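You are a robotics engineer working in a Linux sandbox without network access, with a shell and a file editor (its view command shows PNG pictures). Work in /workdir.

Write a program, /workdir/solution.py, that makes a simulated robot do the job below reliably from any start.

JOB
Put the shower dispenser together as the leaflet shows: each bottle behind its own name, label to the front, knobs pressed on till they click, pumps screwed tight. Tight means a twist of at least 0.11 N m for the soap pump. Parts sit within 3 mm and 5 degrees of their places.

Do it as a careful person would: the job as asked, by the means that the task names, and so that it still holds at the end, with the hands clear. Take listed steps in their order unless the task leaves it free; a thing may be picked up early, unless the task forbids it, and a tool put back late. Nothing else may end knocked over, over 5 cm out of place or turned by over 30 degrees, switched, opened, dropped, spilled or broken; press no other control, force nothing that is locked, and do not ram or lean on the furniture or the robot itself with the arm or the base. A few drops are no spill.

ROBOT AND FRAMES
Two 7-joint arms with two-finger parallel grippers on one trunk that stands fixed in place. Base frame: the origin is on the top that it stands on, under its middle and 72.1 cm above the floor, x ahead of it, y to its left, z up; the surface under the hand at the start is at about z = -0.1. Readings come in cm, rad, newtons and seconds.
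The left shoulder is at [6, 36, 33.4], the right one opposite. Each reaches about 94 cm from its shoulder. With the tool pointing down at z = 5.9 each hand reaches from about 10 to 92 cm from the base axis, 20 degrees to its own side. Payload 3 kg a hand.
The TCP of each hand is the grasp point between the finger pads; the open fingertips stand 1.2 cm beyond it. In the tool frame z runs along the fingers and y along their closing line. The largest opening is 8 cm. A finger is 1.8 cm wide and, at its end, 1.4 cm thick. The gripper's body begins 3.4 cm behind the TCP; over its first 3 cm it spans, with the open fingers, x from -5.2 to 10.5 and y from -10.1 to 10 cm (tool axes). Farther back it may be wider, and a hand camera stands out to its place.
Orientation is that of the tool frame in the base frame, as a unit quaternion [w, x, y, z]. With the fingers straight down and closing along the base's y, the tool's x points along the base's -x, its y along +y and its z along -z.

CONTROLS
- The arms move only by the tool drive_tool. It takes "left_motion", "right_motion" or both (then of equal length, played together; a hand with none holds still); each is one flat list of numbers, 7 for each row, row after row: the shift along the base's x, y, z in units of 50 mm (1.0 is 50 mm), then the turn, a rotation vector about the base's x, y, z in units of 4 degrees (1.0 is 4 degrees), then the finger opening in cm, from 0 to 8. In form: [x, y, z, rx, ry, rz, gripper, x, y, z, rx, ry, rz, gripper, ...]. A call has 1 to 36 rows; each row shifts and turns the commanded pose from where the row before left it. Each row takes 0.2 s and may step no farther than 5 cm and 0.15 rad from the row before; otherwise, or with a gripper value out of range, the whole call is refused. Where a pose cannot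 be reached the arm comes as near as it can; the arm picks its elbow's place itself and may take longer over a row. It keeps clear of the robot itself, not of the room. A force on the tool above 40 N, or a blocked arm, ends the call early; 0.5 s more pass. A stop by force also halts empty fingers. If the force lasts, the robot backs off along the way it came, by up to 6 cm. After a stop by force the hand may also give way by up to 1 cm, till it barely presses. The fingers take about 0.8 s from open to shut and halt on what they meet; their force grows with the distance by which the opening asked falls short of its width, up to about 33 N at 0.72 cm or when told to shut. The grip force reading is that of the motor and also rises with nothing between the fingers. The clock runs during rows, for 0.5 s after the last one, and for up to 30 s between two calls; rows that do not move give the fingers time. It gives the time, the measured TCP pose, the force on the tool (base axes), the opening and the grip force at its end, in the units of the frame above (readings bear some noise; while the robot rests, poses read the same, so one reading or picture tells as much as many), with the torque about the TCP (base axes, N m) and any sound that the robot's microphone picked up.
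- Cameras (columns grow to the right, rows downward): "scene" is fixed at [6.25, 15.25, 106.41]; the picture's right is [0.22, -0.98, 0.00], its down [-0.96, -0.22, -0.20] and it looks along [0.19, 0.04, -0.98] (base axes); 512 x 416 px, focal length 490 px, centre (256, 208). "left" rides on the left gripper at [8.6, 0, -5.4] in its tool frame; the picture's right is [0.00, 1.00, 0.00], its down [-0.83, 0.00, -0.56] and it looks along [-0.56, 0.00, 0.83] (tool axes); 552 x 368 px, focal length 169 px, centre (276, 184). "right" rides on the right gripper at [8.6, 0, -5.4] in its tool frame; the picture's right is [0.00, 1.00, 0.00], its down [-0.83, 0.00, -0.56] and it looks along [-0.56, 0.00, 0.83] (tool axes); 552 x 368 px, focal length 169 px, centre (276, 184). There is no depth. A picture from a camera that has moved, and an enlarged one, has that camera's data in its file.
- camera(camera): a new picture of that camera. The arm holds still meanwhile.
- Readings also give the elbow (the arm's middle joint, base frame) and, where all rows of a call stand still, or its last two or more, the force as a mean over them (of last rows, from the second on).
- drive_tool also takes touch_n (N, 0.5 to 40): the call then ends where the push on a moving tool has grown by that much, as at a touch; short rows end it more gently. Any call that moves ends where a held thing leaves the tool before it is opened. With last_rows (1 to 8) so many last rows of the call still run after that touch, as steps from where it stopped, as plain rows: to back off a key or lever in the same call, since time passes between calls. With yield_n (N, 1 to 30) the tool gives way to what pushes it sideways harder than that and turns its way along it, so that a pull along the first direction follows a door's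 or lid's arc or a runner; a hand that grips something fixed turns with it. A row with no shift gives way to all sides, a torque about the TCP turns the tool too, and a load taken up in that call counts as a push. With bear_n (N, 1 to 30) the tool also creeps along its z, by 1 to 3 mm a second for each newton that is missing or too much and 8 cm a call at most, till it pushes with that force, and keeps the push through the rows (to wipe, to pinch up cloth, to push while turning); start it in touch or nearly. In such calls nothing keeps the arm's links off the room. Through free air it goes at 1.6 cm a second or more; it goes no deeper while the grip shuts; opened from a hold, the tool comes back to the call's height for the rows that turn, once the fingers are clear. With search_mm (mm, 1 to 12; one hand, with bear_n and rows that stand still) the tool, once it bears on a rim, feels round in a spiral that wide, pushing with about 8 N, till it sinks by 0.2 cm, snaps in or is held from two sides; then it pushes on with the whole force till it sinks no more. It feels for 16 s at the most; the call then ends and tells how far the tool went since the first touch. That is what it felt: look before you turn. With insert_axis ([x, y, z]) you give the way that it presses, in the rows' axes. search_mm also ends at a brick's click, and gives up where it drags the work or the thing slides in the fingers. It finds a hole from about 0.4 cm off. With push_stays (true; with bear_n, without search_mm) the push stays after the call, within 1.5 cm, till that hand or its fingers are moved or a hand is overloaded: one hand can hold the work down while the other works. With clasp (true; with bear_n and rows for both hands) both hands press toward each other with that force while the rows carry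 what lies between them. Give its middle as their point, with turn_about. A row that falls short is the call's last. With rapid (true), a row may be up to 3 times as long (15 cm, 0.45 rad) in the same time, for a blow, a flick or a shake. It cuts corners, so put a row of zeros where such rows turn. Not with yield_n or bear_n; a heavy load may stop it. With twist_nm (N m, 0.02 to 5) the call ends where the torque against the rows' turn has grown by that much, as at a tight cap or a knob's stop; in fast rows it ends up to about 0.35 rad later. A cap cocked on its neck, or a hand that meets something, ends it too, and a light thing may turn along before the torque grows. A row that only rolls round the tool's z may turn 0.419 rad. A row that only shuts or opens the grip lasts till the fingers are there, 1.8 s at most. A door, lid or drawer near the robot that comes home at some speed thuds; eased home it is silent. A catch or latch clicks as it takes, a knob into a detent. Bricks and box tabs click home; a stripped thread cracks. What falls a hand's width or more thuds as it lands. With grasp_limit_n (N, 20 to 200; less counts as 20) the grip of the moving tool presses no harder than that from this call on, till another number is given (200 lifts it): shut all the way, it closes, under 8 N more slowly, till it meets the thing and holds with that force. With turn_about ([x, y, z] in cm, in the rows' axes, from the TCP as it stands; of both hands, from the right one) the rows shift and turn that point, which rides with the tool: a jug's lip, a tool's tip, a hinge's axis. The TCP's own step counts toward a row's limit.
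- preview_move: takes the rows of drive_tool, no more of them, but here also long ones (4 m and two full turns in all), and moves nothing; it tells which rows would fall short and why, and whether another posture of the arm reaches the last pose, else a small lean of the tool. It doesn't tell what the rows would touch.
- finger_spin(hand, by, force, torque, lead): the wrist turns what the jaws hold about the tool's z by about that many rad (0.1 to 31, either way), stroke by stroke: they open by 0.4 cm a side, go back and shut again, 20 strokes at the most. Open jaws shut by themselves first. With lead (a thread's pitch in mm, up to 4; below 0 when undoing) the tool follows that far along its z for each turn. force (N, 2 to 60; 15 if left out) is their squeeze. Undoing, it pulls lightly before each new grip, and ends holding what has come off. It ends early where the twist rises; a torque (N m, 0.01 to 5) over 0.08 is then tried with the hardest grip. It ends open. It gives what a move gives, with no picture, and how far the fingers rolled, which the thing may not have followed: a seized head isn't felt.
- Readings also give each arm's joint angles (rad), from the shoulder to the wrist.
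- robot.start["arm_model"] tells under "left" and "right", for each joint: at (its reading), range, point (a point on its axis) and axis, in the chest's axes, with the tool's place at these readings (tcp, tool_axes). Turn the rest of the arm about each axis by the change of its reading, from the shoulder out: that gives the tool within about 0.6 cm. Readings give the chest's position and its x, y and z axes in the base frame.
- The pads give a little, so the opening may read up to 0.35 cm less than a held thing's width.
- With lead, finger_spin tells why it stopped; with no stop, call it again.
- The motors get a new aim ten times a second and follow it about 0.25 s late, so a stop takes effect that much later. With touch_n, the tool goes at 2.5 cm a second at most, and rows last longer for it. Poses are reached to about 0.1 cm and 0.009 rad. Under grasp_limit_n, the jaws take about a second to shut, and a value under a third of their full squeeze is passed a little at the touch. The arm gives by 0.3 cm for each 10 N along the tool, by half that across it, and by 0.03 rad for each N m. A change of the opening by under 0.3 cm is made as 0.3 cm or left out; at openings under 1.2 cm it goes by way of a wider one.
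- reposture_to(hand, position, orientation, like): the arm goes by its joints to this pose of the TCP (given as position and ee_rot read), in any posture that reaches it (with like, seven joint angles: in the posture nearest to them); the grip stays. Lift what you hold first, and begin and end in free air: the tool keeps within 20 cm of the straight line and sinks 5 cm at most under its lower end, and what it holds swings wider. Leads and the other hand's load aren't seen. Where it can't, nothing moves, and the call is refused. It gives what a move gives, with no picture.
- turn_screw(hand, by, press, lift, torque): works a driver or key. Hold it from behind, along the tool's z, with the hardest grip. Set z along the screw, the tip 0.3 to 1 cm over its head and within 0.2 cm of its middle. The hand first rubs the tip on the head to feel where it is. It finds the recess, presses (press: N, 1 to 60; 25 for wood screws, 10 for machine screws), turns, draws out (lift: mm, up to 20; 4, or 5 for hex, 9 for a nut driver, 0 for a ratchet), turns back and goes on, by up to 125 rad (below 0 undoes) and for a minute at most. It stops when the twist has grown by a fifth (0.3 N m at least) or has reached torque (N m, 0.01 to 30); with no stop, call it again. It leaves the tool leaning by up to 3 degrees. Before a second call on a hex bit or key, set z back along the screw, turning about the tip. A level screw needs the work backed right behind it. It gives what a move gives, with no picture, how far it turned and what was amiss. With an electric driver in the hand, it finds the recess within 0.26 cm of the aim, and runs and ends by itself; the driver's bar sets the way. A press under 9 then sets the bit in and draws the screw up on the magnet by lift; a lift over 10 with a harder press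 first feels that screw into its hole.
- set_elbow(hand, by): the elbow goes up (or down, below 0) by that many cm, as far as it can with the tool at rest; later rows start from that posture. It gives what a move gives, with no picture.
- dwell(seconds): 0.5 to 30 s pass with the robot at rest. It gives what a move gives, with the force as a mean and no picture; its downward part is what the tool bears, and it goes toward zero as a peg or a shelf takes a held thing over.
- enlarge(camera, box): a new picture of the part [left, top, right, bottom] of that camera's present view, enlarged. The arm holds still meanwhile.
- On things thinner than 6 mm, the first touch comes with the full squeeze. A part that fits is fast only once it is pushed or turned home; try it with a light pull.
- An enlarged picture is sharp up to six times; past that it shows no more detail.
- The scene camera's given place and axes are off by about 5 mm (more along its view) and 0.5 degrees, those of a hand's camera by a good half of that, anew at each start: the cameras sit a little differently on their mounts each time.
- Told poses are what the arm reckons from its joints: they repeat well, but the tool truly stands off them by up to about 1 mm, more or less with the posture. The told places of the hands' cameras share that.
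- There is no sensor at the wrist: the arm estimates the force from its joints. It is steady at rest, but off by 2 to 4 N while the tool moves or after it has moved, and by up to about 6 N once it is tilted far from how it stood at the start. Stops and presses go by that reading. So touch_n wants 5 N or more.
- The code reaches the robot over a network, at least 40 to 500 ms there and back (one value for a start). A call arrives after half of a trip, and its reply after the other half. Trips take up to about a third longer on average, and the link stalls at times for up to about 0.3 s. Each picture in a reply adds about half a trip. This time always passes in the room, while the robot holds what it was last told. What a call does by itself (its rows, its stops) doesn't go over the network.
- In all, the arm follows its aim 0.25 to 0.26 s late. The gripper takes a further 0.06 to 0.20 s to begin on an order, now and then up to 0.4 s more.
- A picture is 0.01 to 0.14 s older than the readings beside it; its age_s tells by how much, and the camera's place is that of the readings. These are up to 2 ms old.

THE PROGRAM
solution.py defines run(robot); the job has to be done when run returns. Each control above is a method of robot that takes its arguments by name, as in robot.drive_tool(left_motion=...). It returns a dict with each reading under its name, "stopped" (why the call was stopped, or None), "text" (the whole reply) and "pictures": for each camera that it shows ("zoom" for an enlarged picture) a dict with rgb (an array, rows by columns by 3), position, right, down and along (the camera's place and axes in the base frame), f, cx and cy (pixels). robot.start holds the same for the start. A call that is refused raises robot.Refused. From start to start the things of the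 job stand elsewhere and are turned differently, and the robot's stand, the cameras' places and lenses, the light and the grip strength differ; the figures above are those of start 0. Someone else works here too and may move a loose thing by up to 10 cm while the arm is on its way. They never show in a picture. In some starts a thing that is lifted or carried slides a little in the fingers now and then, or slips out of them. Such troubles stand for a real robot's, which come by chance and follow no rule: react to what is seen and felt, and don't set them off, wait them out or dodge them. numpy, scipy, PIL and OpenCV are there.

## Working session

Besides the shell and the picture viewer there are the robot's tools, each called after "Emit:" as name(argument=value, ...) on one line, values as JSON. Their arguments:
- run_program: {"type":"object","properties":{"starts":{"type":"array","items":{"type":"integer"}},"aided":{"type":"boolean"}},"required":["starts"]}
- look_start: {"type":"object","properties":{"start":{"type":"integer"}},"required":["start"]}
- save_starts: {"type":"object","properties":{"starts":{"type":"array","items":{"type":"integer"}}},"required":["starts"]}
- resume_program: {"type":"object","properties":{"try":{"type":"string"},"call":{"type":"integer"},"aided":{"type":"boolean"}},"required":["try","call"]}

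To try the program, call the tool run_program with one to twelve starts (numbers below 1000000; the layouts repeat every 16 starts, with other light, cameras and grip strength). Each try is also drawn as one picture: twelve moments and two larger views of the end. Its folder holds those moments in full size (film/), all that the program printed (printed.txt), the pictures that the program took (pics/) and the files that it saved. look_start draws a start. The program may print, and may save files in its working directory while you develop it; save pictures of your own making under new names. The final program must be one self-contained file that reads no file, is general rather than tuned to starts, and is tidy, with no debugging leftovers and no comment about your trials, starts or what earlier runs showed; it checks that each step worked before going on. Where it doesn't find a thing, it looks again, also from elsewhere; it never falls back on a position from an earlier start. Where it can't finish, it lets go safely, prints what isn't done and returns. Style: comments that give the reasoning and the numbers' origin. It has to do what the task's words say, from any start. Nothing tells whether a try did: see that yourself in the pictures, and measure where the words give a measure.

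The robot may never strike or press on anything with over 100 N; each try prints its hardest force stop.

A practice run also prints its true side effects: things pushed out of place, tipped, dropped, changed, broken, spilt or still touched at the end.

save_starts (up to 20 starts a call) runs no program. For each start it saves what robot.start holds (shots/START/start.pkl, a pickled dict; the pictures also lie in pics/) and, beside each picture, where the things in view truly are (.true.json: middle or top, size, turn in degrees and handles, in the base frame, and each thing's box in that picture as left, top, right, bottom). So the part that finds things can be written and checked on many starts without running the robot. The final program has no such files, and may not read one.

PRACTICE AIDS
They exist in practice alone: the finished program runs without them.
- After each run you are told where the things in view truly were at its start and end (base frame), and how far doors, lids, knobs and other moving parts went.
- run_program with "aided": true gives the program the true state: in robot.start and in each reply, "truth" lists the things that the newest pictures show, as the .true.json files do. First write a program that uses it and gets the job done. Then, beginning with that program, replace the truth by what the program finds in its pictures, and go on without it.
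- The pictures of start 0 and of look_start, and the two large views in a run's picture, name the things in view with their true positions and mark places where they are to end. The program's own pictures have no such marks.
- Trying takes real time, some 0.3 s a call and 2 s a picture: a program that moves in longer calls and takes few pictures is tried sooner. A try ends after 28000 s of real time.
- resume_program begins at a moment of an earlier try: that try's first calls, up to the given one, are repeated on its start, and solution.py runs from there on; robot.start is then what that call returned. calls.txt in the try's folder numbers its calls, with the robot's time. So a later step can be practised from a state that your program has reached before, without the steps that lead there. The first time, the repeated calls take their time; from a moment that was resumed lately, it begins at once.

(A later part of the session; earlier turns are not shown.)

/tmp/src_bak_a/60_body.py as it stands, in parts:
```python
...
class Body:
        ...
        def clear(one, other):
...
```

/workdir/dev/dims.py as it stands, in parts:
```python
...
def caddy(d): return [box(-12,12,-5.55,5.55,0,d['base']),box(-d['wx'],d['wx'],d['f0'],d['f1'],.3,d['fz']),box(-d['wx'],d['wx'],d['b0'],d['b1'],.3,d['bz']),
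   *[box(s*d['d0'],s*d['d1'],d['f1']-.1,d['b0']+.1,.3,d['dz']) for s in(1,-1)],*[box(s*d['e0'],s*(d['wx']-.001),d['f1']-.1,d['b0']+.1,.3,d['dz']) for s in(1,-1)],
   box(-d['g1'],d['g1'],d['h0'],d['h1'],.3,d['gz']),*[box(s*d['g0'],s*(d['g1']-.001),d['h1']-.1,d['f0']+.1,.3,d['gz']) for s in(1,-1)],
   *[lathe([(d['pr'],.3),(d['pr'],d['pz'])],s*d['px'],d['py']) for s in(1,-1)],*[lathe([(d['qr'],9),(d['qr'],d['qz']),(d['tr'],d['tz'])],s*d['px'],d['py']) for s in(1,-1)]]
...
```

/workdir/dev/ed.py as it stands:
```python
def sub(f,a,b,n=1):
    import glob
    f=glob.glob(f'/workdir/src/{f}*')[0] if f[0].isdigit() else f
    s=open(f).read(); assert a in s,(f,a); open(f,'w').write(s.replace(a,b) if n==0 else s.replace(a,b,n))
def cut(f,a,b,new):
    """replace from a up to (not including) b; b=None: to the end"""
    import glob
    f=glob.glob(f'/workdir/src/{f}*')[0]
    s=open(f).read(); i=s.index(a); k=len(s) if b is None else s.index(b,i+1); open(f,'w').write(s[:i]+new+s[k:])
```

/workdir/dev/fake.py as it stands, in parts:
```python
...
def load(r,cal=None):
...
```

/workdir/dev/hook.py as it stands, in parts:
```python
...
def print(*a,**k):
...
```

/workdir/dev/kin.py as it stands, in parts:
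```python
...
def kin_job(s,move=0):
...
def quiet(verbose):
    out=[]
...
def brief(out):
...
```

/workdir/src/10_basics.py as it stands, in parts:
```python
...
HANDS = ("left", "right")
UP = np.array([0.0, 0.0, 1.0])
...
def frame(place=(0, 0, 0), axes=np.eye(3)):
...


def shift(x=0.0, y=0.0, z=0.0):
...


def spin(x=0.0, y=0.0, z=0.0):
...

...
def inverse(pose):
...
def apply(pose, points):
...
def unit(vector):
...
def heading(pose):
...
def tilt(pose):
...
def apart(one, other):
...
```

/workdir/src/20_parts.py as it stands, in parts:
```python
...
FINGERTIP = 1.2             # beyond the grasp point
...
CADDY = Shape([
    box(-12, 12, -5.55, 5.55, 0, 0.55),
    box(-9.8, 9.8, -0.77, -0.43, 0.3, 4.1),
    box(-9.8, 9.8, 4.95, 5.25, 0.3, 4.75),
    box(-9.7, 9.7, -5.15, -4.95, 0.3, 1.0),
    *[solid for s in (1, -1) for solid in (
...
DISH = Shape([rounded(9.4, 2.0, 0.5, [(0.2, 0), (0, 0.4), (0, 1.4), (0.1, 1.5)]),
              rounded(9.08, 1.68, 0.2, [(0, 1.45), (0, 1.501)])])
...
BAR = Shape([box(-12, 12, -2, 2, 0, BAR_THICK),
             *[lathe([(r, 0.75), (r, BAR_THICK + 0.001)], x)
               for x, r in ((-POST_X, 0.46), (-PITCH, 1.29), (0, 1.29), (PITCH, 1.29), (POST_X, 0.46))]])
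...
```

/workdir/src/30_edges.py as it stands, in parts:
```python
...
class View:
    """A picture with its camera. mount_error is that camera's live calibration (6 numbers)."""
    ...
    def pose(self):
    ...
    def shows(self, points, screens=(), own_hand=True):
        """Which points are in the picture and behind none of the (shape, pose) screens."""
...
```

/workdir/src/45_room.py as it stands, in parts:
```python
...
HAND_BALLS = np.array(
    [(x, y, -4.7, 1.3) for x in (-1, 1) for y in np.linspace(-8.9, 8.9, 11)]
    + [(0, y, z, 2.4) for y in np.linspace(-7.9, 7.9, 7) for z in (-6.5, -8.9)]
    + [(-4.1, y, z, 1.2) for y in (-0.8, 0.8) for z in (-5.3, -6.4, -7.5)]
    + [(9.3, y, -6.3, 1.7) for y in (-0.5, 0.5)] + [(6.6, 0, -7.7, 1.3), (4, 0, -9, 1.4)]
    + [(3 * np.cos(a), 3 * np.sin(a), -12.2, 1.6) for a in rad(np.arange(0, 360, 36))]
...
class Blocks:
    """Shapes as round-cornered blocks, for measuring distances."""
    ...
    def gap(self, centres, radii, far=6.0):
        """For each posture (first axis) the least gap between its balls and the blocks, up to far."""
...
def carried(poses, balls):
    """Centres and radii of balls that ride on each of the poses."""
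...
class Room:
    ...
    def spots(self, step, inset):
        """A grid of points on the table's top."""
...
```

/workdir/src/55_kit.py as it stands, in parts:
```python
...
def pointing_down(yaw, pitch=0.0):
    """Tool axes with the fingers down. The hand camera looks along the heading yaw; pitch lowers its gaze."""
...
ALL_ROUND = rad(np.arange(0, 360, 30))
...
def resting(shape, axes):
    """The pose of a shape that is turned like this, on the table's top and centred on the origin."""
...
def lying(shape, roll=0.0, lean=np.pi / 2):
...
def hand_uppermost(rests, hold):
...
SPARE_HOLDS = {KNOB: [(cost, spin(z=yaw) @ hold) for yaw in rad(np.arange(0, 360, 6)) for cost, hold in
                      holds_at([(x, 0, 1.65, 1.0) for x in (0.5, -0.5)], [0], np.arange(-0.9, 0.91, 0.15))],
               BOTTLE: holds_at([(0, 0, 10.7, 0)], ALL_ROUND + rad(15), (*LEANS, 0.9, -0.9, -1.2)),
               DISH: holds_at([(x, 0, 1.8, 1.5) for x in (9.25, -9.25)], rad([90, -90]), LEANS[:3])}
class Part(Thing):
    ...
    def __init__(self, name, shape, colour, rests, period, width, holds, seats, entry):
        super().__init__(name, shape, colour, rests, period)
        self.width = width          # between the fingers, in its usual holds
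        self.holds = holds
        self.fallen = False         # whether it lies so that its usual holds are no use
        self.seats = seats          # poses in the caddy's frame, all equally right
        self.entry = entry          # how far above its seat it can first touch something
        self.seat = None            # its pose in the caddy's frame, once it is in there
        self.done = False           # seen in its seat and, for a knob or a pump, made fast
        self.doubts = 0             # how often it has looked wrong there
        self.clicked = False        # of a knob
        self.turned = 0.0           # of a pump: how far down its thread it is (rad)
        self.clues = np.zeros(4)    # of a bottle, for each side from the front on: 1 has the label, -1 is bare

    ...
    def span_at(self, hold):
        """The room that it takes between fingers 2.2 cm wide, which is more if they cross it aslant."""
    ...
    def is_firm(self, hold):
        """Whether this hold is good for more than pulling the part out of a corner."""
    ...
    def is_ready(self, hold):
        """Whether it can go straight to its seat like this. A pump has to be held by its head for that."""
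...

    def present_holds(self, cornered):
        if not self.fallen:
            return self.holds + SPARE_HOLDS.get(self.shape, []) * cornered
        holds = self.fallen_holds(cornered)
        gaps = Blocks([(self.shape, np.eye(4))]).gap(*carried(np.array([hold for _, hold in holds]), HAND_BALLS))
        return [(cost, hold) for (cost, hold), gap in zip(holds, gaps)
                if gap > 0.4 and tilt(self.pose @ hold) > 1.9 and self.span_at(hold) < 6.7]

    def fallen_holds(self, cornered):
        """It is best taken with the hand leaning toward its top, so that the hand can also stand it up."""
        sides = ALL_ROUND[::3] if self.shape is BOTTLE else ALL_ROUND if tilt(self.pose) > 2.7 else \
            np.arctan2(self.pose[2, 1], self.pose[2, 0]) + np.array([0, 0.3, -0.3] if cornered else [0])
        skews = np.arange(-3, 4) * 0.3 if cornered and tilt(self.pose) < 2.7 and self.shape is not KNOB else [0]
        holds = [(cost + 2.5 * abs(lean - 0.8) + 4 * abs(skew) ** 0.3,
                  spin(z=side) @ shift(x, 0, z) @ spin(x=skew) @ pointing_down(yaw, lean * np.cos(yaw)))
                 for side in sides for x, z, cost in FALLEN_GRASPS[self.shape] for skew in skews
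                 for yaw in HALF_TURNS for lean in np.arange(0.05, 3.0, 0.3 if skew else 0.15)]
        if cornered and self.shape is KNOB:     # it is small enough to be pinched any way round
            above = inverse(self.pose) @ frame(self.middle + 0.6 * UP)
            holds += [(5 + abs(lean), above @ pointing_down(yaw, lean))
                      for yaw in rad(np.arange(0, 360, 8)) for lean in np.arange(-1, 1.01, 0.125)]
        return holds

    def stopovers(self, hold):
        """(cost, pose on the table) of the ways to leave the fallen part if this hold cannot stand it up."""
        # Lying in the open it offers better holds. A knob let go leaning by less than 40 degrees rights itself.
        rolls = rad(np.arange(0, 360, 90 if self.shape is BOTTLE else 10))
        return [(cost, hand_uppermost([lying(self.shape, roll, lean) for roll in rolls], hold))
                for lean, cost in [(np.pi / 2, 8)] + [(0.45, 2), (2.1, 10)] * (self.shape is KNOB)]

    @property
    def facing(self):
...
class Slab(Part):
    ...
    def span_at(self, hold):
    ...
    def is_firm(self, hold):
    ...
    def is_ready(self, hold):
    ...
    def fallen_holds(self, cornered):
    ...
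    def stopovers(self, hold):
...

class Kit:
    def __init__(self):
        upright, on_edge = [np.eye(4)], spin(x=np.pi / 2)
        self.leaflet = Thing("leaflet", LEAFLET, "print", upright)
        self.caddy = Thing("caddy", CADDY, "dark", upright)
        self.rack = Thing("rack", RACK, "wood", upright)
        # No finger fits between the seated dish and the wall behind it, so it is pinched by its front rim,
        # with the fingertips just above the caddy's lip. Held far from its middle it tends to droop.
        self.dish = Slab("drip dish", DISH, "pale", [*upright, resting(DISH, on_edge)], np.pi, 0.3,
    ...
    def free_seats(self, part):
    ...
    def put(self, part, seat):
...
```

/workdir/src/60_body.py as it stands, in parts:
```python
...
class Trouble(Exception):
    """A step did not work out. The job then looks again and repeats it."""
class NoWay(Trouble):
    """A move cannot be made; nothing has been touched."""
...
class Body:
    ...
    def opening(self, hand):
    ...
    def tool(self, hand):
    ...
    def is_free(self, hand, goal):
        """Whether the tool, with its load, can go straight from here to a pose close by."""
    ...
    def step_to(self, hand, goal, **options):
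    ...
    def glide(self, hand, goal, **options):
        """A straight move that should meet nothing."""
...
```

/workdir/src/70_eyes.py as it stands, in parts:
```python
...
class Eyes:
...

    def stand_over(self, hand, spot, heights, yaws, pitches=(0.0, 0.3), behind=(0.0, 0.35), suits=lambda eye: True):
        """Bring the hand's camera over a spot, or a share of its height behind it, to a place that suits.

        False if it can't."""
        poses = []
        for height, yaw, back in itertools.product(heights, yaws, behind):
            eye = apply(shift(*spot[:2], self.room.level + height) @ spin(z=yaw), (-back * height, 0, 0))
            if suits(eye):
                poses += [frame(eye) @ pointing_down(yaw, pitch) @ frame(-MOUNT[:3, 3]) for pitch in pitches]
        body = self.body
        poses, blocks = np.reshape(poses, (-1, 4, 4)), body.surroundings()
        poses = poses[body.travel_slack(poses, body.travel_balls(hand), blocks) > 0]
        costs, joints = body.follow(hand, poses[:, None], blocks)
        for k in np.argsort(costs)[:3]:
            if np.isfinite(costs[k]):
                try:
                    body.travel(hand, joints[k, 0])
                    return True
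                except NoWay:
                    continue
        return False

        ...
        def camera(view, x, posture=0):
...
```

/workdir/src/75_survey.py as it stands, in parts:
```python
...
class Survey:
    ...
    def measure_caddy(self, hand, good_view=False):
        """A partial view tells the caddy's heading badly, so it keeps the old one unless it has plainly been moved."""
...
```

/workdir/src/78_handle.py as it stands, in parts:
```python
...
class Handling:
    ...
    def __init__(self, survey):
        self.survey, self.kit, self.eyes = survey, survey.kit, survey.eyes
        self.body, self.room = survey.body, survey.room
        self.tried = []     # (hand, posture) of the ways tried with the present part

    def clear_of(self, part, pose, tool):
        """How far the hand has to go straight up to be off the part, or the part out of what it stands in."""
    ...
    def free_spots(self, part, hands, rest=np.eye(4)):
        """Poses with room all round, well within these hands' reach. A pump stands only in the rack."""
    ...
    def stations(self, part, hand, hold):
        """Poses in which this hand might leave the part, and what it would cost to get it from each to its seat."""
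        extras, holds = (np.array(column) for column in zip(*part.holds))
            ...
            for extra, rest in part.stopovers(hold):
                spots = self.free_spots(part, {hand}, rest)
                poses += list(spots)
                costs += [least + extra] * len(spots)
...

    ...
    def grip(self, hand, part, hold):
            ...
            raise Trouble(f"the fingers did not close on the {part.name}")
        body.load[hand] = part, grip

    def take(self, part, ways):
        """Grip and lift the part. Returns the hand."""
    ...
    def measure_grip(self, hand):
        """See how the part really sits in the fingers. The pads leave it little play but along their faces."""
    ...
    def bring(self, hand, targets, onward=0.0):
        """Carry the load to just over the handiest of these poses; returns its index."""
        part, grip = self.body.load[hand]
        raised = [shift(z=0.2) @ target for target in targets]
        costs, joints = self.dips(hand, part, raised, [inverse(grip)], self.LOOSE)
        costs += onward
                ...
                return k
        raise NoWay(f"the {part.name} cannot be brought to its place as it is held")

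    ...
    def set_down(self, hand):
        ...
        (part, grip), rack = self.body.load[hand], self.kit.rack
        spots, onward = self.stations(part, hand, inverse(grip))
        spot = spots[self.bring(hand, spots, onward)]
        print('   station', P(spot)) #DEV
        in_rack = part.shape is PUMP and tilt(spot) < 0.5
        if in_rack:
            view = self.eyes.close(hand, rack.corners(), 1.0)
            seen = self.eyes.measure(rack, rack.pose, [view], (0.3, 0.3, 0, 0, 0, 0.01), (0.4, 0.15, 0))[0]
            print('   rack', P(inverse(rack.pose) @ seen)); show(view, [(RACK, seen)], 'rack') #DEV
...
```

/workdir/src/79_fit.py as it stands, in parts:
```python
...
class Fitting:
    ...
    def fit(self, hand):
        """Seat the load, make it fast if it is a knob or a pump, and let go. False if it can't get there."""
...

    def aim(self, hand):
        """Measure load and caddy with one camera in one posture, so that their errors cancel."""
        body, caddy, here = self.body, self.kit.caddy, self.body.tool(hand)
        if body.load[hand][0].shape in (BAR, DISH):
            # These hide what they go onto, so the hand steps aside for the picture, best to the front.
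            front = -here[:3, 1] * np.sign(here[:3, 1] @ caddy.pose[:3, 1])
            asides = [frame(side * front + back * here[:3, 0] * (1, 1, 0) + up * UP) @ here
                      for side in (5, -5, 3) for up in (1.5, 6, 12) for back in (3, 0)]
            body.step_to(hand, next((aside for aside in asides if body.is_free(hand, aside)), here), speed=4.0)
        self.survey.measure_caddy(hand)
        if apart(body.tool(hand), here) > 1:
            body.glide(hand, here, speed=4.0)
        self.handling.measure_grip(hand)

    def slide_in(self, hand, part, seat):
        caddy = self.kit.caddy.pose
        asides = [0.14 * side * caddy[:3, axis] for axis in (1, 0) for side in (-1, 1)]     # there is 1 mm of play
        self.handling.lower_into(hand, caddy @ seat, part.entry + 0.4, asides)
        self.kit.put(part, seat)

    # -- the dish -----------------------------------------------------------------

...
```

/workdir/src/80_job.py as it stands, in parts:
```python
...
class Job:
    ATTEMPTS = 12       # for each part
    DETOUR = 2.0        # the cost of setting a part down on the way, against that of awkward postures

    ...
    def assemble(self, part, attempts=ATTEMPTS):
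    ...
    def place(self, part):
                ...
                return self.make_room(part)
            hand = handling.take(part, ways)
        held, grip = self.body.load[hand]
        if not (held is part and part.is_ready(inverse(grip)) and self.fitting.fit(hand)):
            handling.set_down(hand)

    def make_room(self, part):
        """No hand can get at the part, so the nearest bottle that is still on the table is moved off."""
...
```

View /tmp/m.png

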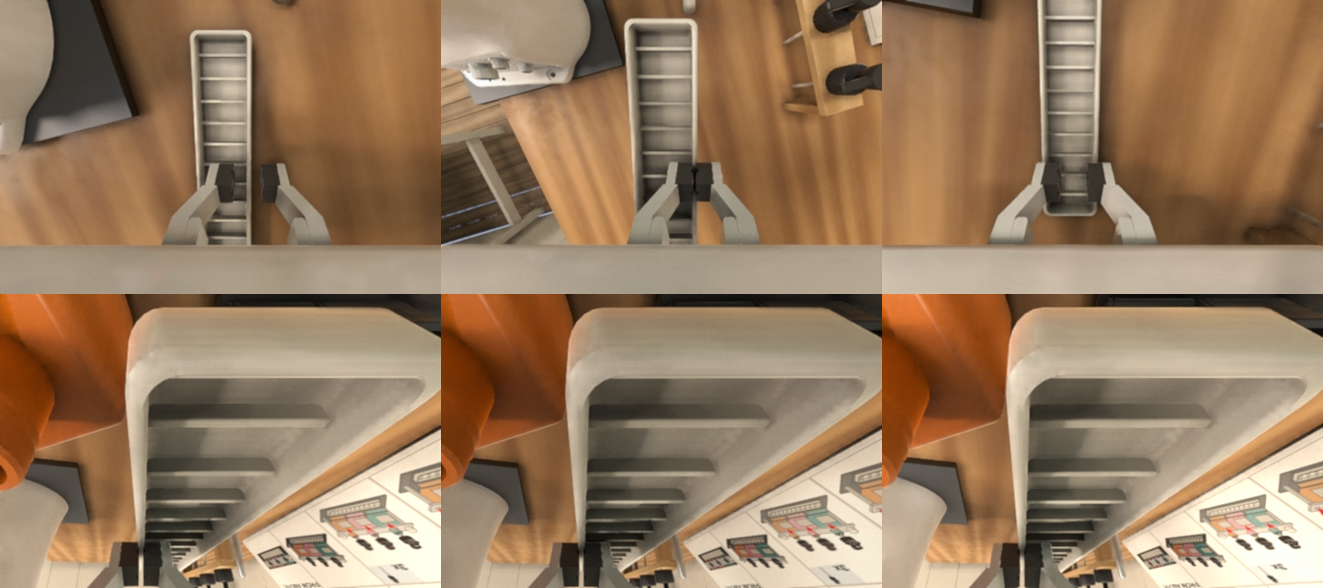

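View /tmp/m2.png

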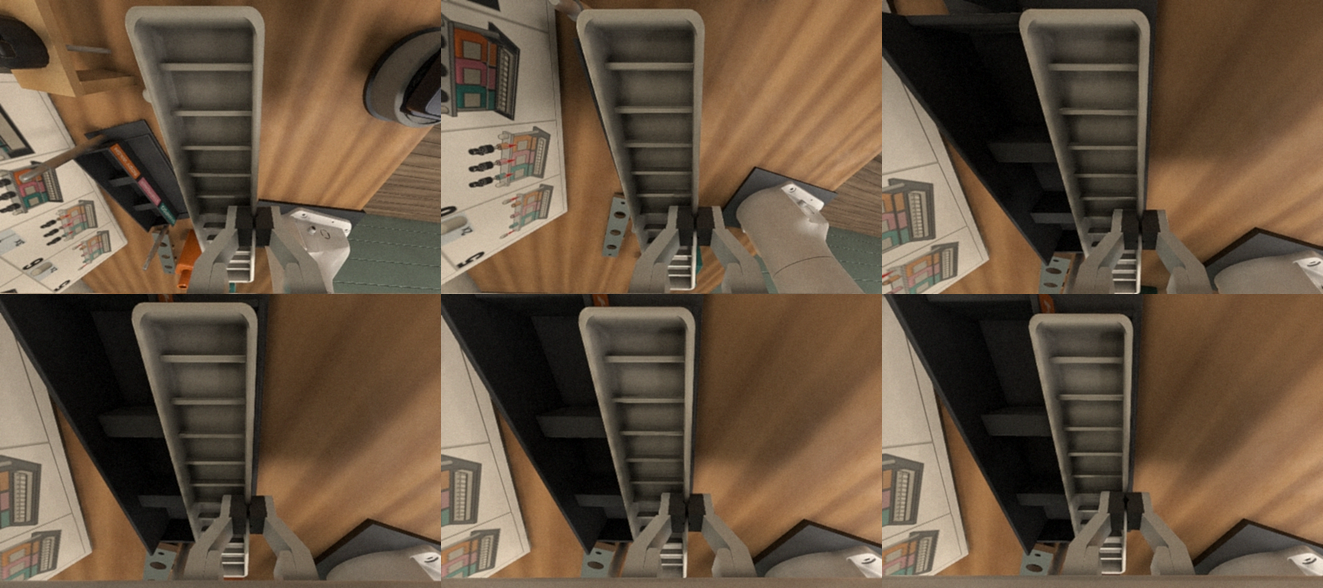

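```bash
cd /workdir/dev; cat kin.py; cat par.sh; cat r3.py r4.py; cat lib.py | head -30
```

```text
# offline kinematic run of the whole job (no vision): python kin.py [-v] [-m seed] layouts...
from fake import *
import traceback
class Kin:
    class Refused(Exception): pass
    def __init__(s,j): s.j=j;s.start=j.robot.start;s.n=0;s.q={h:j.body.joints(h) for h in HANDS};s.w={h:8. for h in HANDS};s.swings=0
    def reply(s,stopped=None):
        s.n+=1;r=dict(text='heard: snap',stopped=stopped)
        for h in HANDS:
            T=s.j.body.arms[h].tool_pose(s.q[h])[0]
            r.update({h+'_joint angles':s.q[h],h+'_position':T[:3,3],h+'_ee_rot':np.roll(Rotation.from_matrix(T[:3,:3]).as_quat(),1),h+'_gripper_width':s.w[h],h+'_ft_torque':0})
        return r
    def dwell(s,**k): return s.reply()
    def reposture_to(s,hand,like,**k): s.q[hand]=np.array(like);s.swings+=1;return s.reply()
    def track(s,k):
        h='left' if 'left_motion' in k else 'right';a=s.j.body.arms[h];q=s.q[h];T=a.tool_pose(q)[0];bad=False
        about=apply(inverse(T),T[:3,3]+k.get('turn_about',np.zeros(3)))
        for r in np.reshape(k[h+'_motion'],(-1,7)):
            if np.any(r[:6]):
                p=apply(T,about)+5*r[:3];R=turn(rad(4*r[3:6]))@T[:3,:3];T=frame(p-R@about,R)
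                qq,ok=a.solve(T,[q],spare=.005);q=qq[0];bad|=not ok[0]
        return h,q,T,r[6],bad
    def preview_move(s,**k): return dict(text='fall short' if s.track(k)[4] else 'ok')
    def drive_tool(s,**k):
        h,s.q[h],T,w,bad=s.track(k)
        if w>0: s.w[h]=w
        elif not s.j.body.load[h]: s.w[h]-=s.j.handling.GAPE if s.w[h]>s.j.handling.GAPE else 0
        return s.reply()
def over(j,p,i):
    x,y,_=apply(inverse(j.room.table),p);return i<-x<TABLE_DEEP-i and abs(y)<j.room.width/2-i
def kin_job(s,move=0):
    j=fake_job(s);k=j.kit;rng=np.random.default_rng([s,move]);j.room.cruise=BOTTLE_HIGH;j.room.bar_rest=k.bar.pose
    if s==5: k.knobs[1].pose=shift(14.82,-46.65,j.room.level)
    for t in k.parts:
        if t.pose is None: t.pose=shift(*apply(k.rack.pose,(rng.uniform(-6,6),-8,0))[:2],j.room.level)
    for i,t in zip(rng.permutation(3),k.bottles): t.seats=[shift((i-1)*PITCH,ROW_Y,FLOOR)];t.clues[0]=1
    for p in k.pumps: p.bearers=[k.rack]
    if move:
        for t in [k.caddy,k.dish,*k.bottles,*k.knobs]:
            for _ in range(20):
                T=shift(*(rng.uniform(3,10)*unit(rng.normal(size=2))))@t.pose@spin(z=rng.normal(0,.2) if t in(k.caddy,k.dish) else rng.uniform(0,7))
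                pts=apply(T,t.shape.points)
                if Blocks(j.room.placed([t])+j.body.fixed).gap(pts[None],np.zeros(len(pts)))[0]>2.5 and over(j,T[:3,3],6): t.pose=T;break
    j.robot=j.body.robot=Kin(j);j.body.readings.update(j.robot.reply())
    S=j.survey;none=lambda *a,**k:None
    j.eyes.wide=j.eyes.close=S.find=S.confirm=S.measure_caddy=j.handling.measure_grip=none
    j.eyes.measure=lambda t,p,*a,**k:(p,.8);S.review=lambda *a:[];S.nozzle_lag=lambda *a:.5;S.is_in_seat=lambda *a:True;j.fitting.feel=lambda *a:True
    return j
import lib
def quiet(verbose):
    out=[]
    def pr(*a,**k):
        out.append(' '.join(map(str,a)))
        if verbose: builtins.print(*a)
    lib.print=pr;lib.show=lib.checkpoint=lib.dump=lambda *a,**k:None
    return out
def brief(out):
    r=[]
    for l in out:
        w=l.split()
        if l.startswith('take'): i=[k for k,x in enumerate(w) if x in HANDS][0];r.append(w[i][0]+w[i+1][:3])
        elif l.startswith('   station'): r.append('s'+w[-1][:-3])
        elif l.startswith('   no way'): r.append('n')
        elif l.startswith('   preview'): r.append('p')
        elif ': ' in l and not l.startswith(' '): r.append('!'+l.split(': ',1)[1][-28:])
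    return ' '.join(r)[:230]
if __name__=='__main__':
    args=sys.argv[1:];out=quiet('-v' in args);move=0
    if '-v' in args: args.remove('-v')
    if args[0]=='-m': move=int(args[1]);args=args[2:]
    for s in map(int,args):
        j=kin_job(s,move);t0=time.time();res=[];ok='OK'
        for t in j.kit.parts:
            out.clear()
            if not j.assemble(t):
                ok='FAIL';j.body.load={h:None for h in HANDS};j.kit.put(t,j.kit.free_seats(t)[0]);out.insert(0,'x: FAILED')
            res.append(t.name.split()[-1][:2]+' '+brief(out))
        builtins.print(s,ok,' | '.join(res),f'[{j.robot.n} calls {j.robot.swings} swings {time.time()-t0:.0f}s]',flush=True)
#!/bin/bash
# par.sh script opts -- items : splits the items over two processes
export OMP_NUM_THREADS=1 OPENBLAS_NUM_THREADS=1
cmd=(); while [ "$1" != "--" ]; do cmd+=("$1"); shift; done; shift
a=();b=();i=0; for x in "$@"; do if (( i++ % 2 )); then b+=($x); else a+=($x); fi; done
timeout 570 python "${cmd[@]}" "${a[@]}" > /tmp/a.txt 2>&1 & timeout 570 python "${cmd[@]}" "${b[@]}" > /tmp/b.txt 2>&1; wait; cat /tmp/a.txt /tmp/b.txt
# practice only: lets parts fall on purpose, to exercise the recovery
DROPS={0:.0,1:.0,2:.0,3:.3,4:.5,5:1,6:.7,7:.7,8:.5,9:.5}
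def run(robot):
    robot=Proxy(robot);j=Job(robot);b=j.body
    rng=np.random.default_rng(int(robot.start['pictures']['scene']['rgb'].sum())%100000+SEED)
    plan={j.kit.parts[i]:rng.choice(['lift','lift','lift','carry']) for i,p in DROPS.items() if rng.uniform()<p}
    call=b.call
    def dropping(control,**a):
        h=a.get('hand') or ('left' if 'left_motion' in a else 'right');l=b.load[h]
        if l and l[0] in plan and l[0].seat is None and control in('drive_tool','reposture_to'):
            w=b.opening(h)+1.2;key=h+'_motion';rows=np.reshape(a.get(key,np.zeros(7)),(-1,7))
            if plan[l[0]]=='lift' and rows[:,2].sum()>1 and 'touch_n' not in a:
                rows[rng.integers(len(rows)):,6]=w;robot.drive_tool(**{key:rows.ravel().tolist()})
            elif control=='reposture_to':
                call(control,**a);robot.drive_tool(**{key:[0,0,0,0,0,0,w]*2})
            else: return call(control,**a)
            print('INDUCED',l[0].name,plan.pop(l[0]),'call',robot.n) #DEV
            robot.dwell(seconds=1);control,a='drive_tool',{key:[0.]*7*3}
        return call(control,**a)
    b.call=dropping;j.ATTEMPTS=6
    j.insist("looking round",j.survey.begin,lambda:j.room.bar_rest is not None,4)
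    for i,p in enumerate(j.kit.parts):
        checkpoint(j,i)
        try:
            if not j.assemble(p):
                j.leave()
                if i<5: break
                if p.pose is None and p in j.kit.pumps: j.kit.pumps.remove(p)
        except Exception:
            import traceback;print(traceback.format_exc()) #DEV
            print('CRASH');j.leave()
    j.leave();print('missing',[p.name for p in j.kit.parts if not p.done])
SEED=0
_print=print
def print(*a,**k):
    if 'file' in k: return builtins.print(*a,**k)
    builtins.print(*a,file=_log,flush=True)
    if a[0] in('missing','CRASH'): builtins.print(*a)
_work=Job.work
def work(self):
    self.kit.parts_all=self.kit.parts
    A=self.assemble
    self.assemble=lambda p: A(p) if p is self.kit.dish else False
    _work(self)
Job.work=work
import sys,glob,pickle,json,os,time
sys.path.insert(0,'/workdir/dev')
for _f in sorted(glob.glob('/workdir/src/*.py')): exec(compile(open(_f).read(),_f,'exec'))
exec(open('/workdir/dev/hook.py').read())
from mont import mont
np.set_printoptions(precision=3,suppress=True,linewidth=180)
def draw(ss,x,scale=1):
    ims={}
    for s in ss:
        im=ims.setdefault(id(s.view),cv2.resize(s.view.rgb,None,fx=scale,fy=scale));s.search(x,0)
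        if len(s.points)==0: continue
        su=s.pull(s.moved(x),1.2)[1]
        for p,q in zip(s.start,su): cv2.circle(im,tuple((((p+.5)*scale-.5)*8).astype(int)),6,(0,255,0) if q>.4 else (0,80,255),-1,cv2.LINE_AA,3)
    return list(ims.values())
def overlay(v,placed,scale=1):
    return draw([Sighting(v,sh,lambda x,T=T:inverse(v.pose)@T) for sh,T in placed],None,scale)[0]
def shot(s):
    st=pickle.load(open(f'/workdir/shots/{s}/start.pkl','rb'));T={}
    for d in os.listdir('/workdir/shots'):
      if int(d)%16==s%16:
        for c in ('scene','left','right'):
            for t in json.load(open(f'/workdir/shots/{d}/pics/000_{c}.true.json'))['things']: T[(t['name'],tuple(t['centre']))]=t
    return st,list(T.values())
```

```bash
cd /workdir/dev && python - <<'EOF'
from ed import *
sub('70','''    def stand_over(self''','''    def share_past_load(self, hand, tool, points):
        """The share of these points that the hand's camera would show from a tool pose, past fingers and load."""
        part, grip = self.body.load[hand]
        view = View(self.robot.start["pictures"][hand], hand, self.mount_error[hand], self.body.opening(hand))
        return view.shows(apply(view.tool @ inverse(tool), points), [(part.shape, view.tool @ grip)]).mean()

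    def stand_over(self''')
EOF
cat > /tmp/vis.py <<'EOF'
from kin import *
j=kin_job(13);k=j.kit;b=j.body;h='right'
pts=apply(k.caddy.pose,CADDY.points[::5]);builtins.print(len(pts))
for part,x,y,z in ((k.dish,0,-1.85,1.8),(k.dish,3.5,-1.85,1.8),(k.dish,-3.5,-1.85,1.8),(k.bar,0,0,1.33)):
  for lean in (0,.3,-.3,-.6):
    hold=shift(x,y,z)@pointing_down(0,lean);b.load[h]=(part,inverse(hold));b.readings[h+'_gripper_width']=part.width
    here=shift(z=part.entry+.8)@k.caddy.pose@part.seats[0]@hold
    front=-here[:3,1]*np.sign(here[:3,1]@k.caddy.pose[:3,1])
    builtins.print(part.name[-4:],x,lean,' | '.join(' '.join('%2d'%(100*j.eyes.share_past_load(h,frame(side*front+back*unit(here[:3,0]*(1,1,0))+up*UP)@here,pts)) for back in (3,0,9,15)) for side in (5,-5,3) for up in (1.5,6,12)))
EOF
PYTHONPATH=$PYTHONPATH:. python /tmp/vis.py
```

```text
486
dish 0 0 54 48 56 45 | 59 57 62 49 | 32 35 32 25 | 34 26 26 19 | 23 35 20 14 | 20 29 18 12 | 50 44 47 39 | 49 48 41 35 | 15 19 15  7
dish 0 0.3 50 56 42 31 | 64 64 53 43 | 61 61 50 38 | 31 30 25  7 | 19 31 18 10 | 21 24 16 15 | 46 50 39 28 | 55 58 42 39 | 44 44 30 27
dish 0 -0.3 36 34 51 47 | 17 17 31 31 |  1  0  0  0 | 38 25 34 26 | 17 14 20 20 | 18 12 15 15 | 24 22 32 26 | 12 12 23 17 |  1  0  0  0
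dish 0 -0.6  3  1  0  3 |  3  4  2  0 |  8  7 17  0 | 22 11 12 10 | 18 13 15  9 | 17 15 29 10 |  4  1  1  3 |  3  4  2  0 |  8  7 18  0
dish 3.5 0 46 39 55 56 | 53 40 61 56 | 31 19 32 32 | 23 20 34 25 | 29 22 28 21 | 20 19 20 15 | 41 34 49 42 | 41 33 51 37 | 13  7 15 10
dish 3.5 0.3 56 51 44 40 | 65 62 60 47 | 61 61 58 41 | 22 23 29 12 | 22 24 19 16 | 24 26 19 16 | 51 44 42 37 | 59 53 48 41 | 44 44 36 30
dish 3.5 -0.3 33 30 43 56 | 16 16 22 31 |  0  0  0  0 | 24 21 38 29 | 13 11 19 21 | 11  9 15 15 | 22 21 30 30 | 11 11 19 21 |  0  0  0  0
dish 3.5 -0.6  0  0  0  0 |  0  0  0  0 |  0  0  0  0 |  0  0  0  0 |  0  0  0  0 |  0  0  0  0 |  0  0  0  0 |  0  0  0  0 |  0  0  0  0
dish -3.5 0 57 59 52 38 | 71 70 55 43 | 58 63 34 19 | 36 50 17 13 | 38 53 16 14 | 53 56 15 10 | 51 57 42 31 | 61 65 36 34 | 46 52 11  7
dish -3.5 0.3 44 53 39 24 | 60 67 46 35 | 62 73 39 35 | 29 49  9  3 | 20 48 15  6 | 19 50 17 15 | 42 50 36 21 | 47 60 40 31 | 38 63 30 25
dish -3.5 -0.3 58 52 58 44 | 56 53 52 27 | 53 56 41 11 | 51 60 27 26 | 48 59 31 17 | 60 63 43 25 | 50 48 32 24 | 56 51 36 11 | 53 56 34 11
dish -3.5 -0.6 41 40 51 31 | 65 48 71 45 | 81 57 87 83 | 55 54 39 29 | 74 65 64 53 | 81 61 87 83 | 49 41 47 31 | 72 49 66 45 | 81 57 87 83
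 bar 0 0 30 25 36 26 |  5  5  6  5 |  0  0  0  0 | 43 37 44 32 | 17 17 18 14 | 12 12 12 12 |  1  1  1  1 |  0  0  0  0 |  0  0  0  0
 bar 0 0.3 40 43 31 15 | 30 25 25 17 |  3  3  2  1 | 51 54 39 22 | 39 37 31 24 | 16 16 11  8 | 10 12  9  7 |  1  1  1  0 |  0  0  0  0
 bar 0 -0.3  2  0  4  4 |  0  0  0  0 |  0  0  0  0 |  6  3  8  8 |  0  0  0  0 |  0  0  0  0 |  0  0  0  0 |  0  0  0  0 |  0  0  0  0
 bar 0 -0.6  0  0  0  0 |  0  0  0  0 |  0  0  0  0 |  0  0  0  0 |  0  0  0  0 |  0  0  0  0 |  0  0  0  0 |  0  0  0  0 |  0  0  0  0
```

```bash
cd /workdir/dev && python - <<'EOF'
from ed import *
cut('79','''    def aim(self, hand):''','''    def slide_in(''','''    def aim(self, hand):
        """Measure load and caddy with one camera in one posture, so that their errors cancel."""
        body, caddy, here = self.body, self.kit.caddy, self.body.tool(hand)

        def shown(tool):
            return self.eyes.share_past_load(hand, tool, apply(caddy.pose, CADDY.points[::5]))

        if body.load[hand][0].shape in (BAR, DISH):
            # These hide what they go onto, so the hand steps aside, best to the front, till a quarter of that shows.
            front = -here[:3, 1] * np.sign(here[:3, 1] @ caddy.pose[:3, 1])
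            asides = [frame(side * front + back * here[:3, 0] * (1, 1, 0) + up * UP) @ here
                      for side in (5, -5, 3, 10, -10, 15) for up in (1.5, 6, 12) for back in (3, 0)]
            asides.sort(key=lambda aside: -min(shown(aside), 0.25))
            body.step_to(hand, next((aside for aside in asides if body.is_free(hand, aside)), here), speed=4.0)
        if shown(body.tool(hand)) > 0.08:
            self.survey.measure_caddy(hand)
        if apart(body.tool(hand), here) > 1:
            body.glide(hand, here, speed=4.0)
        self.handling.measure_grip(hand)

''')
# holds that keep the hand's body off the part
sub('55','''        self.holds = holds
''','''        self.holds = self.roomy(holds, 0.1)
''')
cut('55','''    def present_holds(self, cornered):''','''    def fallen_holds(self, cornered):
        """It is best''','''    def roomy(self, holds, least):
        """Those of the holds that leave this much room between the part and the hand's body or camera."""
        gaps = Blocks([(self.shape, np.eye(4))]).gap(*carried(np.array([hold for _, hold in holds]), HAND_BALLS))
        return list(itertools.compress(holds, gaps > least))

    def present_holds(self, cornered):
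        if not self.fallen:
            return self.roomy(self.holds + SPARE_HOLDS.get(self.shape, []) * cornered, 0.1)
        return [(cost, hold) for cost, hold in self.roomy(self.fallen_holds(cornered), 0.4)
                if tilt(self.pose @ hold) > 1.9 and self.span_at(hold) < 6.7]

''')
cut('55','''    def stopovers(self, hold):
        sloping''','''class Kit''','''    def stopovers(self, hold):
        # Let go with one end on the table, it falls flat. The steep slopes need the fingers at the upper end.
        slopes = [0.2, -0.2, 0.4, -0.4] + [-np.sign(hold[0, 3]) * s for s in (0.6, 0.8, 1.0) if abs(hold[0, 3]) > 3]
        sloping = [(5 * abs(slope), lying(self.shape, lean=slope)) for slope in slopes if self.is_firm(hold)]
        return sloping + [(14, hand_uppermost([resting(self.shape, spin(x=side)) for side in ALL_ROUND], hold))]


''')
sub('78','''        raised = [shift(z=0.2) @ target for target in targets]
''','''        if not len(targets):
            raise NoWay(f"there is no free place for the {part.name}")
        raised = [shift(z=0.2) @ target for target in targets]
''')
sub('78','''        spots, onward = self.stations(part, hand, inverse(grip))
        spot = spots[self.bring(hand, spots, onward)]
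''','''        spots, onward = self.stations(part, hand, inverse(grip))
        try:
            spot = spots[self.bring(hand, spots, onward)]
        except NoWay:
            part.fallen = True      # it may have swung so far in the fingers that they cannot stand it up
            raise
''')
sub('80','''            hand = handling.take(part, ways)
        held, grip = self.body.load[hand]
        if not (held is part and part.is_ready(inverse(grip)) and self.fitting.fit(hand)):
''','''            hand = handling.take(part, ways)
        held, grip = self.body.load[hand]
        # After three tries in one grip, that grip may be what is wrong.
        handling.uses += 1
        if not (held is part and handling.uses <= 3 and part.is_ready(inverse(grip)) and self.fitting.fit(hand)):
''')
sub('78','''        self.tried = []     # (hand, posture) of the ways tried with the present part
''','''        self.tried = []     # (hand, posture) of the ways tried with the present part
        self.uses = 0       # how often it has been offered to its seat since it was gripped
''')
sub('78','''        body.load[hand] = part, grip

''','''        body.load[hand], self.uses = (part, grip), 0

''')
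sub('80','ATTEMPTS = 12 ','ATTEMPTS = 20 ')
EOF
cat > kslide.py <<'EOF'
# offline: every part swings in the fingers once. python kslide.py seed layouts
from kin import *
args=sys.argv[1:];out=quiet('-v' in args)
if '-v' in args: args.remove('-v')
seed=int(args[0]);only=None
if args[1].startswith('p'): only=[int(c) for c in args[1][1:]];args.pop(1)
for s in map(int,args[1:]):
    j=kin_job(s);t0=time.time();res=[];ok='OK';rng=np.random.default_rng([s,seed]);b=j.body;todo={};j.ATTEMPTS=8
    def slide(hand):
        part,grip=b.load[hand]
        if part in todo and part.is_firm(inverse(grip)):
            a=todo.pop(part)
            for k in range(20):
                g=spin(y=a)@grip
                if part.roomy([(0,inverse(g))],0): break
                a*=.85
            out.append(f'x: sw{a:.2f}');b.load[hand]=part,g;part.pose=b.tool(hand)@g;raise Trouble('.')
    j.handling.measure_grip=slide
    def seek(t,rev):
        T=t.last_pose;a=tilt(T)
        if a<(1.2 if isinstance(t,Slab) else .6): t.pose=shift(*T[:2,3],j.room.level)@spin(z=heading(T));t.fallen=t.askew=False
        else: t.pose=T;t.fallen=t.askew=True
    j.survey.seek=seek
    for i,t in enumerate(j.kit.parts):
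        out.clear();todo[t]=rng.choice([-1,1])*rng.uniform(.2,1.1 if isinstance(t,Slab) else .7)
        if only and i not in only: j.kit.put(t,j.kit.free_seats(t)[0]);continue
        if not j.assemble(t,8):
            ok='FAIL';j.body.load={h:None for h in HANDS};j.kit.put(t,j.kit.free_seats(t)[0]);out.insert(0,'x: FAILED')
        res.append(t.name.split()[-1][:2]+' '+brief(out).replace('!. ','').replace('ght to its place as it is held','').replace('t to its place as it is held','')[:90])
    builtins.print(s,ok,' | '.join(res),f'[{time.time()-t0:.0f}s]',flush=True)
EOF
python -c "
from lib import *
k=Kit();builtins.print([len(p.holds) for p in k.parts])"; ./par.sh kslide.py 1 p04 -- 0 1 2 3 4 5 6 7 8 9 10 11 12 13 14 15
```

```text
[184, 60, 60, 60, 84, 396, 396, 32, 32, 32]
0 OK di r1.8 !sw0.43 !. | ba l0.5 !sw-0.20 !. [4s]
2 OK di l1.8 !sw-0.70 s0 l0.7 | ba l0.2 !sw-0.71 s0 r0.2 [8s]
4 OK di r5.2 !sw-0.59 s0 l0.7 | ba r0.2 !sw0.44 s0 r0.1 [11s]
6 OK di l3.4 !sw-0.55 s0 l0.7 | ba l0.2 !sw0.43 s0 l0.4 [9s]
8 OK di l3.4 !sw0.68 ! s11 l1.3 | ba l0.2 !sw0.45 s0 l0.1 [13s]
10 OK di l5.7 s0 l0.7 !sw0.74 ! s11 l0.8 | ba l0.2 !sw0.44 s0 l0.1 [19s]
12 OK di l4.2 s0 l0.7 !sw0.56 s0 l1.2 | ba l0.1 !sw-0.37 !. [16s]
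14 OK di l4.4 !sw-0.43 s0 l0.7 | ba l0.2 !sw-0.77 s0 l0.3 [12s]
1 OK di r0.7 !sw0.64 ! s11 r0.7 | ba l0.8 !sw0.43 s0 r0.3 [12s]
3 OK di r3.9 !sw0.57 !. | ba l1.2 !sw-0.67 s0 l0.1 [5s]
5 OK di r3.7 !sw-0.17 s0 l1.0 | ba l5.3 !sw0.26 !. [16s]
7 OK di r6.7 !sw0.30 ! s11 r0.9 s0 l0.7 | ba l0.3 !sw0.48 s0 l0.3 [27s]
9 OK di l2.1 !sw-0.54 !. | ba r2.2 !sw0.42 n n n n s0 r1.4 [22s]
11 OK di l5.1 !sw-0.74 s0 l0.6 | ba l0.2 !sw-0.79 s0 l0.2 [19s]
13 OK di r5.3 !sw0.66 !. | ba l0.2 !sw-0.40 !. [10s]
15 OK di l2.9 s0 l0.7 !sw0.30 !. | ba l0.2 !sw0.20 !. [10s]
```

```bash
cd /workdir/dev && ./par.sh kslide.py 1 p12356789 -- 0 1 2 3 4 5 6 7 8 9 10 11 12 13 14 15 | sed 's/ !\.//g; s/!sw/~/g'
```

```text
0 OK bo l1.3 ~0.60 | bo l3.1 ~-0.23 | bo l2.0 ~0.32 | kn r0.2 ~0.56 | kn r2.0 ~0.20 | pu r0.1 ~0.25 | pu r0.1 ~-0.58 | pu l0.3 ~-0.68 !has no room to turn the pump l0.1 [17s]
2 OK bo r0.1 ~0.30 | bo r0.1 ~-0.22 | bo l0.1 ~0.44 | kn l2.5 ~-0.25 | kn r1.7 ~-0.66 | pu r0.1 ~-0.35 | pu r0.2 ~0.57 ! hand fell short of its goal l0.1 | pu r0.1 ~-0.69 [14s]
4 OK bo r0.2 ~0.27 | bo r0.1 ~0.57 | bo l0.1 ~-0.22 | kn l0.4 ~0.46 | kn r2.5 ~0.25 | pu r0.6 ~0.52 ! hand fell short of its goal l0.0 | pu r0.6 ~0.61 | pu r0.3 ~0.34 [22s]
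6 OK bo r0.2 ~0.35 | bo r0.1 ~0.42 | bo l0.4 ~0.65 | kn l2.2 ~0.69 | kn l2.3 ~-0.42 | pu r0.7 ~-0.22 | pu r0.7 ~-0.50 | pu r0.3 ~-0.65 [39s]
8 OK bo r0.3 ~-0.31 | bo r0.1 ~0.59 | bo l0.2 ~0.68 | kn l1.0 ~-0.63 | kn r1.7 ~-0.26 | pu r0.4 ~-0.54 | pu r0.3 ~0.22 | pu r0.2 ~-0.40 [14s]
10 OK bo r0.2 ~-0.64 | bo r0.1 ~-0.38 | bo l0.1 ~0.68 | kn l1.7 ~-0.50 | kn r3.5 ~-0.49 | pu r1.3 ~0.58 | pu r1.1 ~-0.40 | pu r0.5 ~0.38 [16s]
12 OK bo r0.2 ~0.20 | bo r0.4 ~-0.40 | bo r0.1 ~0.28 | kn l0.2 ~0.40 | kn r2.6 ~0.68 | pu r0.2 ~-0.39 | pu r0.3 ~0.42 | pu r0.2 ~0.38 [16s]
14 OK bo r1.4 ~-0.24 | bo r0.4 ~0.30 | bo l0.6 ~-0.63 | kn l1.1 ~-0.62 | kn r3.0 ~-0.53 | pu r0.6 ~0.55 | pu r1.2 ~0.34 | pu r1.6 ~0.24 [32s]
1 OK bo l2.6 ~-0.45 s0 r0.2 | bo l1.1 ~0.60 | bo r2.4 ~-0.21 | kn r3.9 ~-0.68 | kn r0.5 ~0.34 | pu r0.1 ~0.49 | pu r0.2 ~-0.35 | pu r0.3 ~-0.21 [20s]
3 OK bo l0.2 ~-0.37 s0 l0.2 | bo r0.4 ~-0.47 | bo r0.1 ~-0.65 | kn r1.4 ~-0.57 | kn r1.1 ~0.49 | pu r0.1 ~0.34 | pu r0.5 ~0.67 ! hand fell short of its goal l0.2 | pu r0.6 ~-0.20 [19s]
5 FAIL bo l0.5 ~0.55 | bo l1.3 ~0.47 | bo l0.1 ~0.46 | kn l4.6 ~-0.44 | kn !FAILED r5.6 ~-0.64 ! ! ! ! ! ! !t to its place as it is  | pu r1.7 ~0.69 s0 l2.7 | pu r1.6 ~-0.23 | pu r1.6 ~-0.41 [53s]
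7 OK bo r0.9 ~0.29 | bo r2.0 ~-0.42 | bo l0.3 ~-0.45 | kn r6.0 ~0.36 | kn r4.6 ~-0.32 ! s25 r2.0 | pu r1.7 ~0.22 | pu r1.8 ~-0.65 | pu r1.6 ~0.62 s0 r2.1 [23s]
9 OK bo r2.1 ~0.67 n n s0 l0.2 n l0.2 n l0.3 n l0.3 n l0.4 n l0.4 n l0.4 n l0.4 n l0.2 n n n n s | bo l3.7 n r3.7 n l4.0 n l4.8 n r4.2 n r5.4 n r6.0 n l5.5 n l3.7 ~-0.44 s0 l0.3 n | bo l1.3 ~-0.63 n n n n s0 l0.9 | kn r4.1 ~0.36 | kn r1.3 ~0.43 | pu l0.2 ~0.41 | pu l0.4 ~-0.61 | pu r1.5 ~-0.67 [263s]
11 OK bo l0.1 ~-0.66 | bo l0.1 ~-0.58 | bo l0.1 ~0.68 | kn l0.7 ~-0.69 | kn r2.5 ~-0.69 | pu r0.4 ~-0.61 | pu r0.3 ~-0.22 | pu r0.2 ~0.21 [17s]
13 OK bo l0.5 ~-0.39 | bo r1.3 ~0.64 | bo l0.1 ~-0.48 | kn l1.2 ~0.25 | kn l1.1 ~0.61 | pu r0.8 ~-0.43 | pu r0.5 ~-0.57 | pu r0.4 ~-0.26 [14s]
15 OK bo l1.1 ~-0.61 | bo r0.4 ~-0.52 | bo l0.1 ~-0.60 s0 l0.2 | kn r1.3 ~0.59 | kn r2.0 ~0.53 | pu r0.1 ~0.54 | pu r0.1 ~-0.44 | pu r0.1 ~-0.39 [14s]
```

```bash
cd /workdir/dev && python - <<'EOF'
from ed import *
sub('78','''                spots = self.free_spots(part, {hand}, rest)
''','''                # Where the fingertips stand out beyond the part, it is let go that much higher.
                spots = self.free_spots(part, {hand}, shift(z=max(0, FINGERTIP - (rest @ hold)[2, 3])) @ rest)
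''')
EOF
(timeout 500 python kslide.py 1 p12356789 5 | sed 's/ !\.//g; s/!sw/~/g') & timeout 500 python kslide.py -v 1 p1 9 | cut -c1-200 | head -60; wait
```

```text
5 OK bo l0.5 ~0.55 | bo l1.3 ~0.47 | bo l0.1 ~0.46 | kn l4.6 ~-0.44 | kn r5.6 ~-0.64 ! s90 r3.0 | pu r1.7 ~0.69 s0 l2.7 n l2.8 | pu r1.6 ~-0.23 | pu r1.6 ~-0.41 [50s]
take shampoo bottle right 2.19 [0.00 0.00 10.70 yaw 60.0 tilt 162.8] [ 0.454  0.52   1.022  2.356 -0.392  0.807 -2.263]
   legs 2 drift [ 0.041 -0.036 -0.039  0.003  0.05  -0.01  -0.037]
   width 2.4
shampoo bottle: .
TROUBLE at call 14
   no way no clear way for the right arm
   no way no clear way for the right arm
   legs 2 drift [ 0.    -0.001 -0.001  0.     0.002 -0.    -0.001] [ 0.936  1.285  1.227  1.876 -0.281  0.939 -1.657]
   station [-29.88 12.63 -0.40 yaw -23.0 tilt 0.0]
   lowered [0.00 -0.01 -0.50 yaw 0.0 tilt 0.0] [0. 0. 0.] False
take shampoo bottle left 0.27 [0.00 0.00 10.70 yaw 150.0 tilt 180.0] [ 2.565  0.128  0.     2.637 -0.     0.376  1.639]
   no way no clear way for the left arm
take shampoo bottle left 0.27 [0.00 0.00 10.70 yaw 120.0 tilt 180.0] [ 2.565  0.128 -0.     2.637 -0.     0.376  1.116]
   no way no clear way for the left arm
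take shampoo bottle left 0.33 [0.00 0.00 10.70 yaw 90.0 tilt 180.0] [ 2.565  0.128 -0.     2.637 -0.     0.376  0.592]
   no way no clear way for the left arm
take shampoo bottle left 0.38 [0.00 0.00 10.70 yaw 60.0 tilt 180.0] [ 2.565  0.128  0.     2.637 -0.     0.376  0.069]
   no way no clear way for the left arm
take shampoo bottle left 0.43 [0.00 0.00 10.70 yaw 30.0 tilt 180.0] [ 2.539  0.128  0.024  2.637 -0.008  0.376 -0.449]
   no way no clear way for the left arm
take shampoo bottle left 0.43 [0.00 0.00 10.70 yaw -120.0 tilt 180.0] [ 2.565  0.128 -0.     2.638 -0.     0.376 -3.073]
   no way no clear way for the left arm
take shampoo bottle left 0.43 [0.00 0.00 10.70 yaw -90.0 tilt 180.0] [ 2.565  0.128 -0.     2.638  0.     0.376 -2.55 ]
   no way no clear way for the left arm
take shampoo bottle left 0.48 [0.00 0.00 10.70 yaw -0.0 tilt 180.0] [ 2.236  0.135  0.308  2.636 -0.111  0.379 -0.899]
   no way no clear way for the left arm
take shampoo bottle left 0.27 [0.00 0.00 10.70 yaw 150.0 tilt 180.0] [ 2.565  0.128  0.     2.637 -0.     0.376  1.639]
   legs 2 drift [-0.  0.  0.  0. -0. -0.  0.]
   width 2.4
   no way no clear way for the left arm
   no way no clear way for the left arm
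   no way no clear way for the left arm
   no way no clear way for the left arm
   legs 2 drift [ 0.  0. -0.  0.  0. -0. -0.] [ 2.565  0.029 -0.     2.64  -0.     0.473  1.116]
   station [-29.88 12.63 -0.40 yaw -53.0 tilt 0.0]
   lowered [0.00 0.01 -0.50 yaw 0.0 tilt 0.0] [0. 0. 0.] False
take shampoo bottle left 0.2 [0.00 0.00 10.70 yaw 180.0 tilt 180.0] [ 2.565  0.128  0.     2.637 -0.     0.376  1.639]
   legs 2 drift [-0.  0.  0.  0. -0. -0.  0.]
   width 2.4
   no way no clear way for the left arm
   legs 2 drift [-0. -0.  0.  0. -0. -0.  0.] [ 1.111  0.392  0.     2.012 -0.     0.738  0.186]
   lowered [-0.00 0.00 -0.50 yaw -0.0 tilt 0.0] [0. 0. 0.] False
9 OK bo r2.1 !sw0.67 n n s0 l0.2 n l0.2 n l0.3 n l0.3 n l0.4 n l0.4 n l0.4 n l0.4 n l0.2 n n n n s [174s]
```

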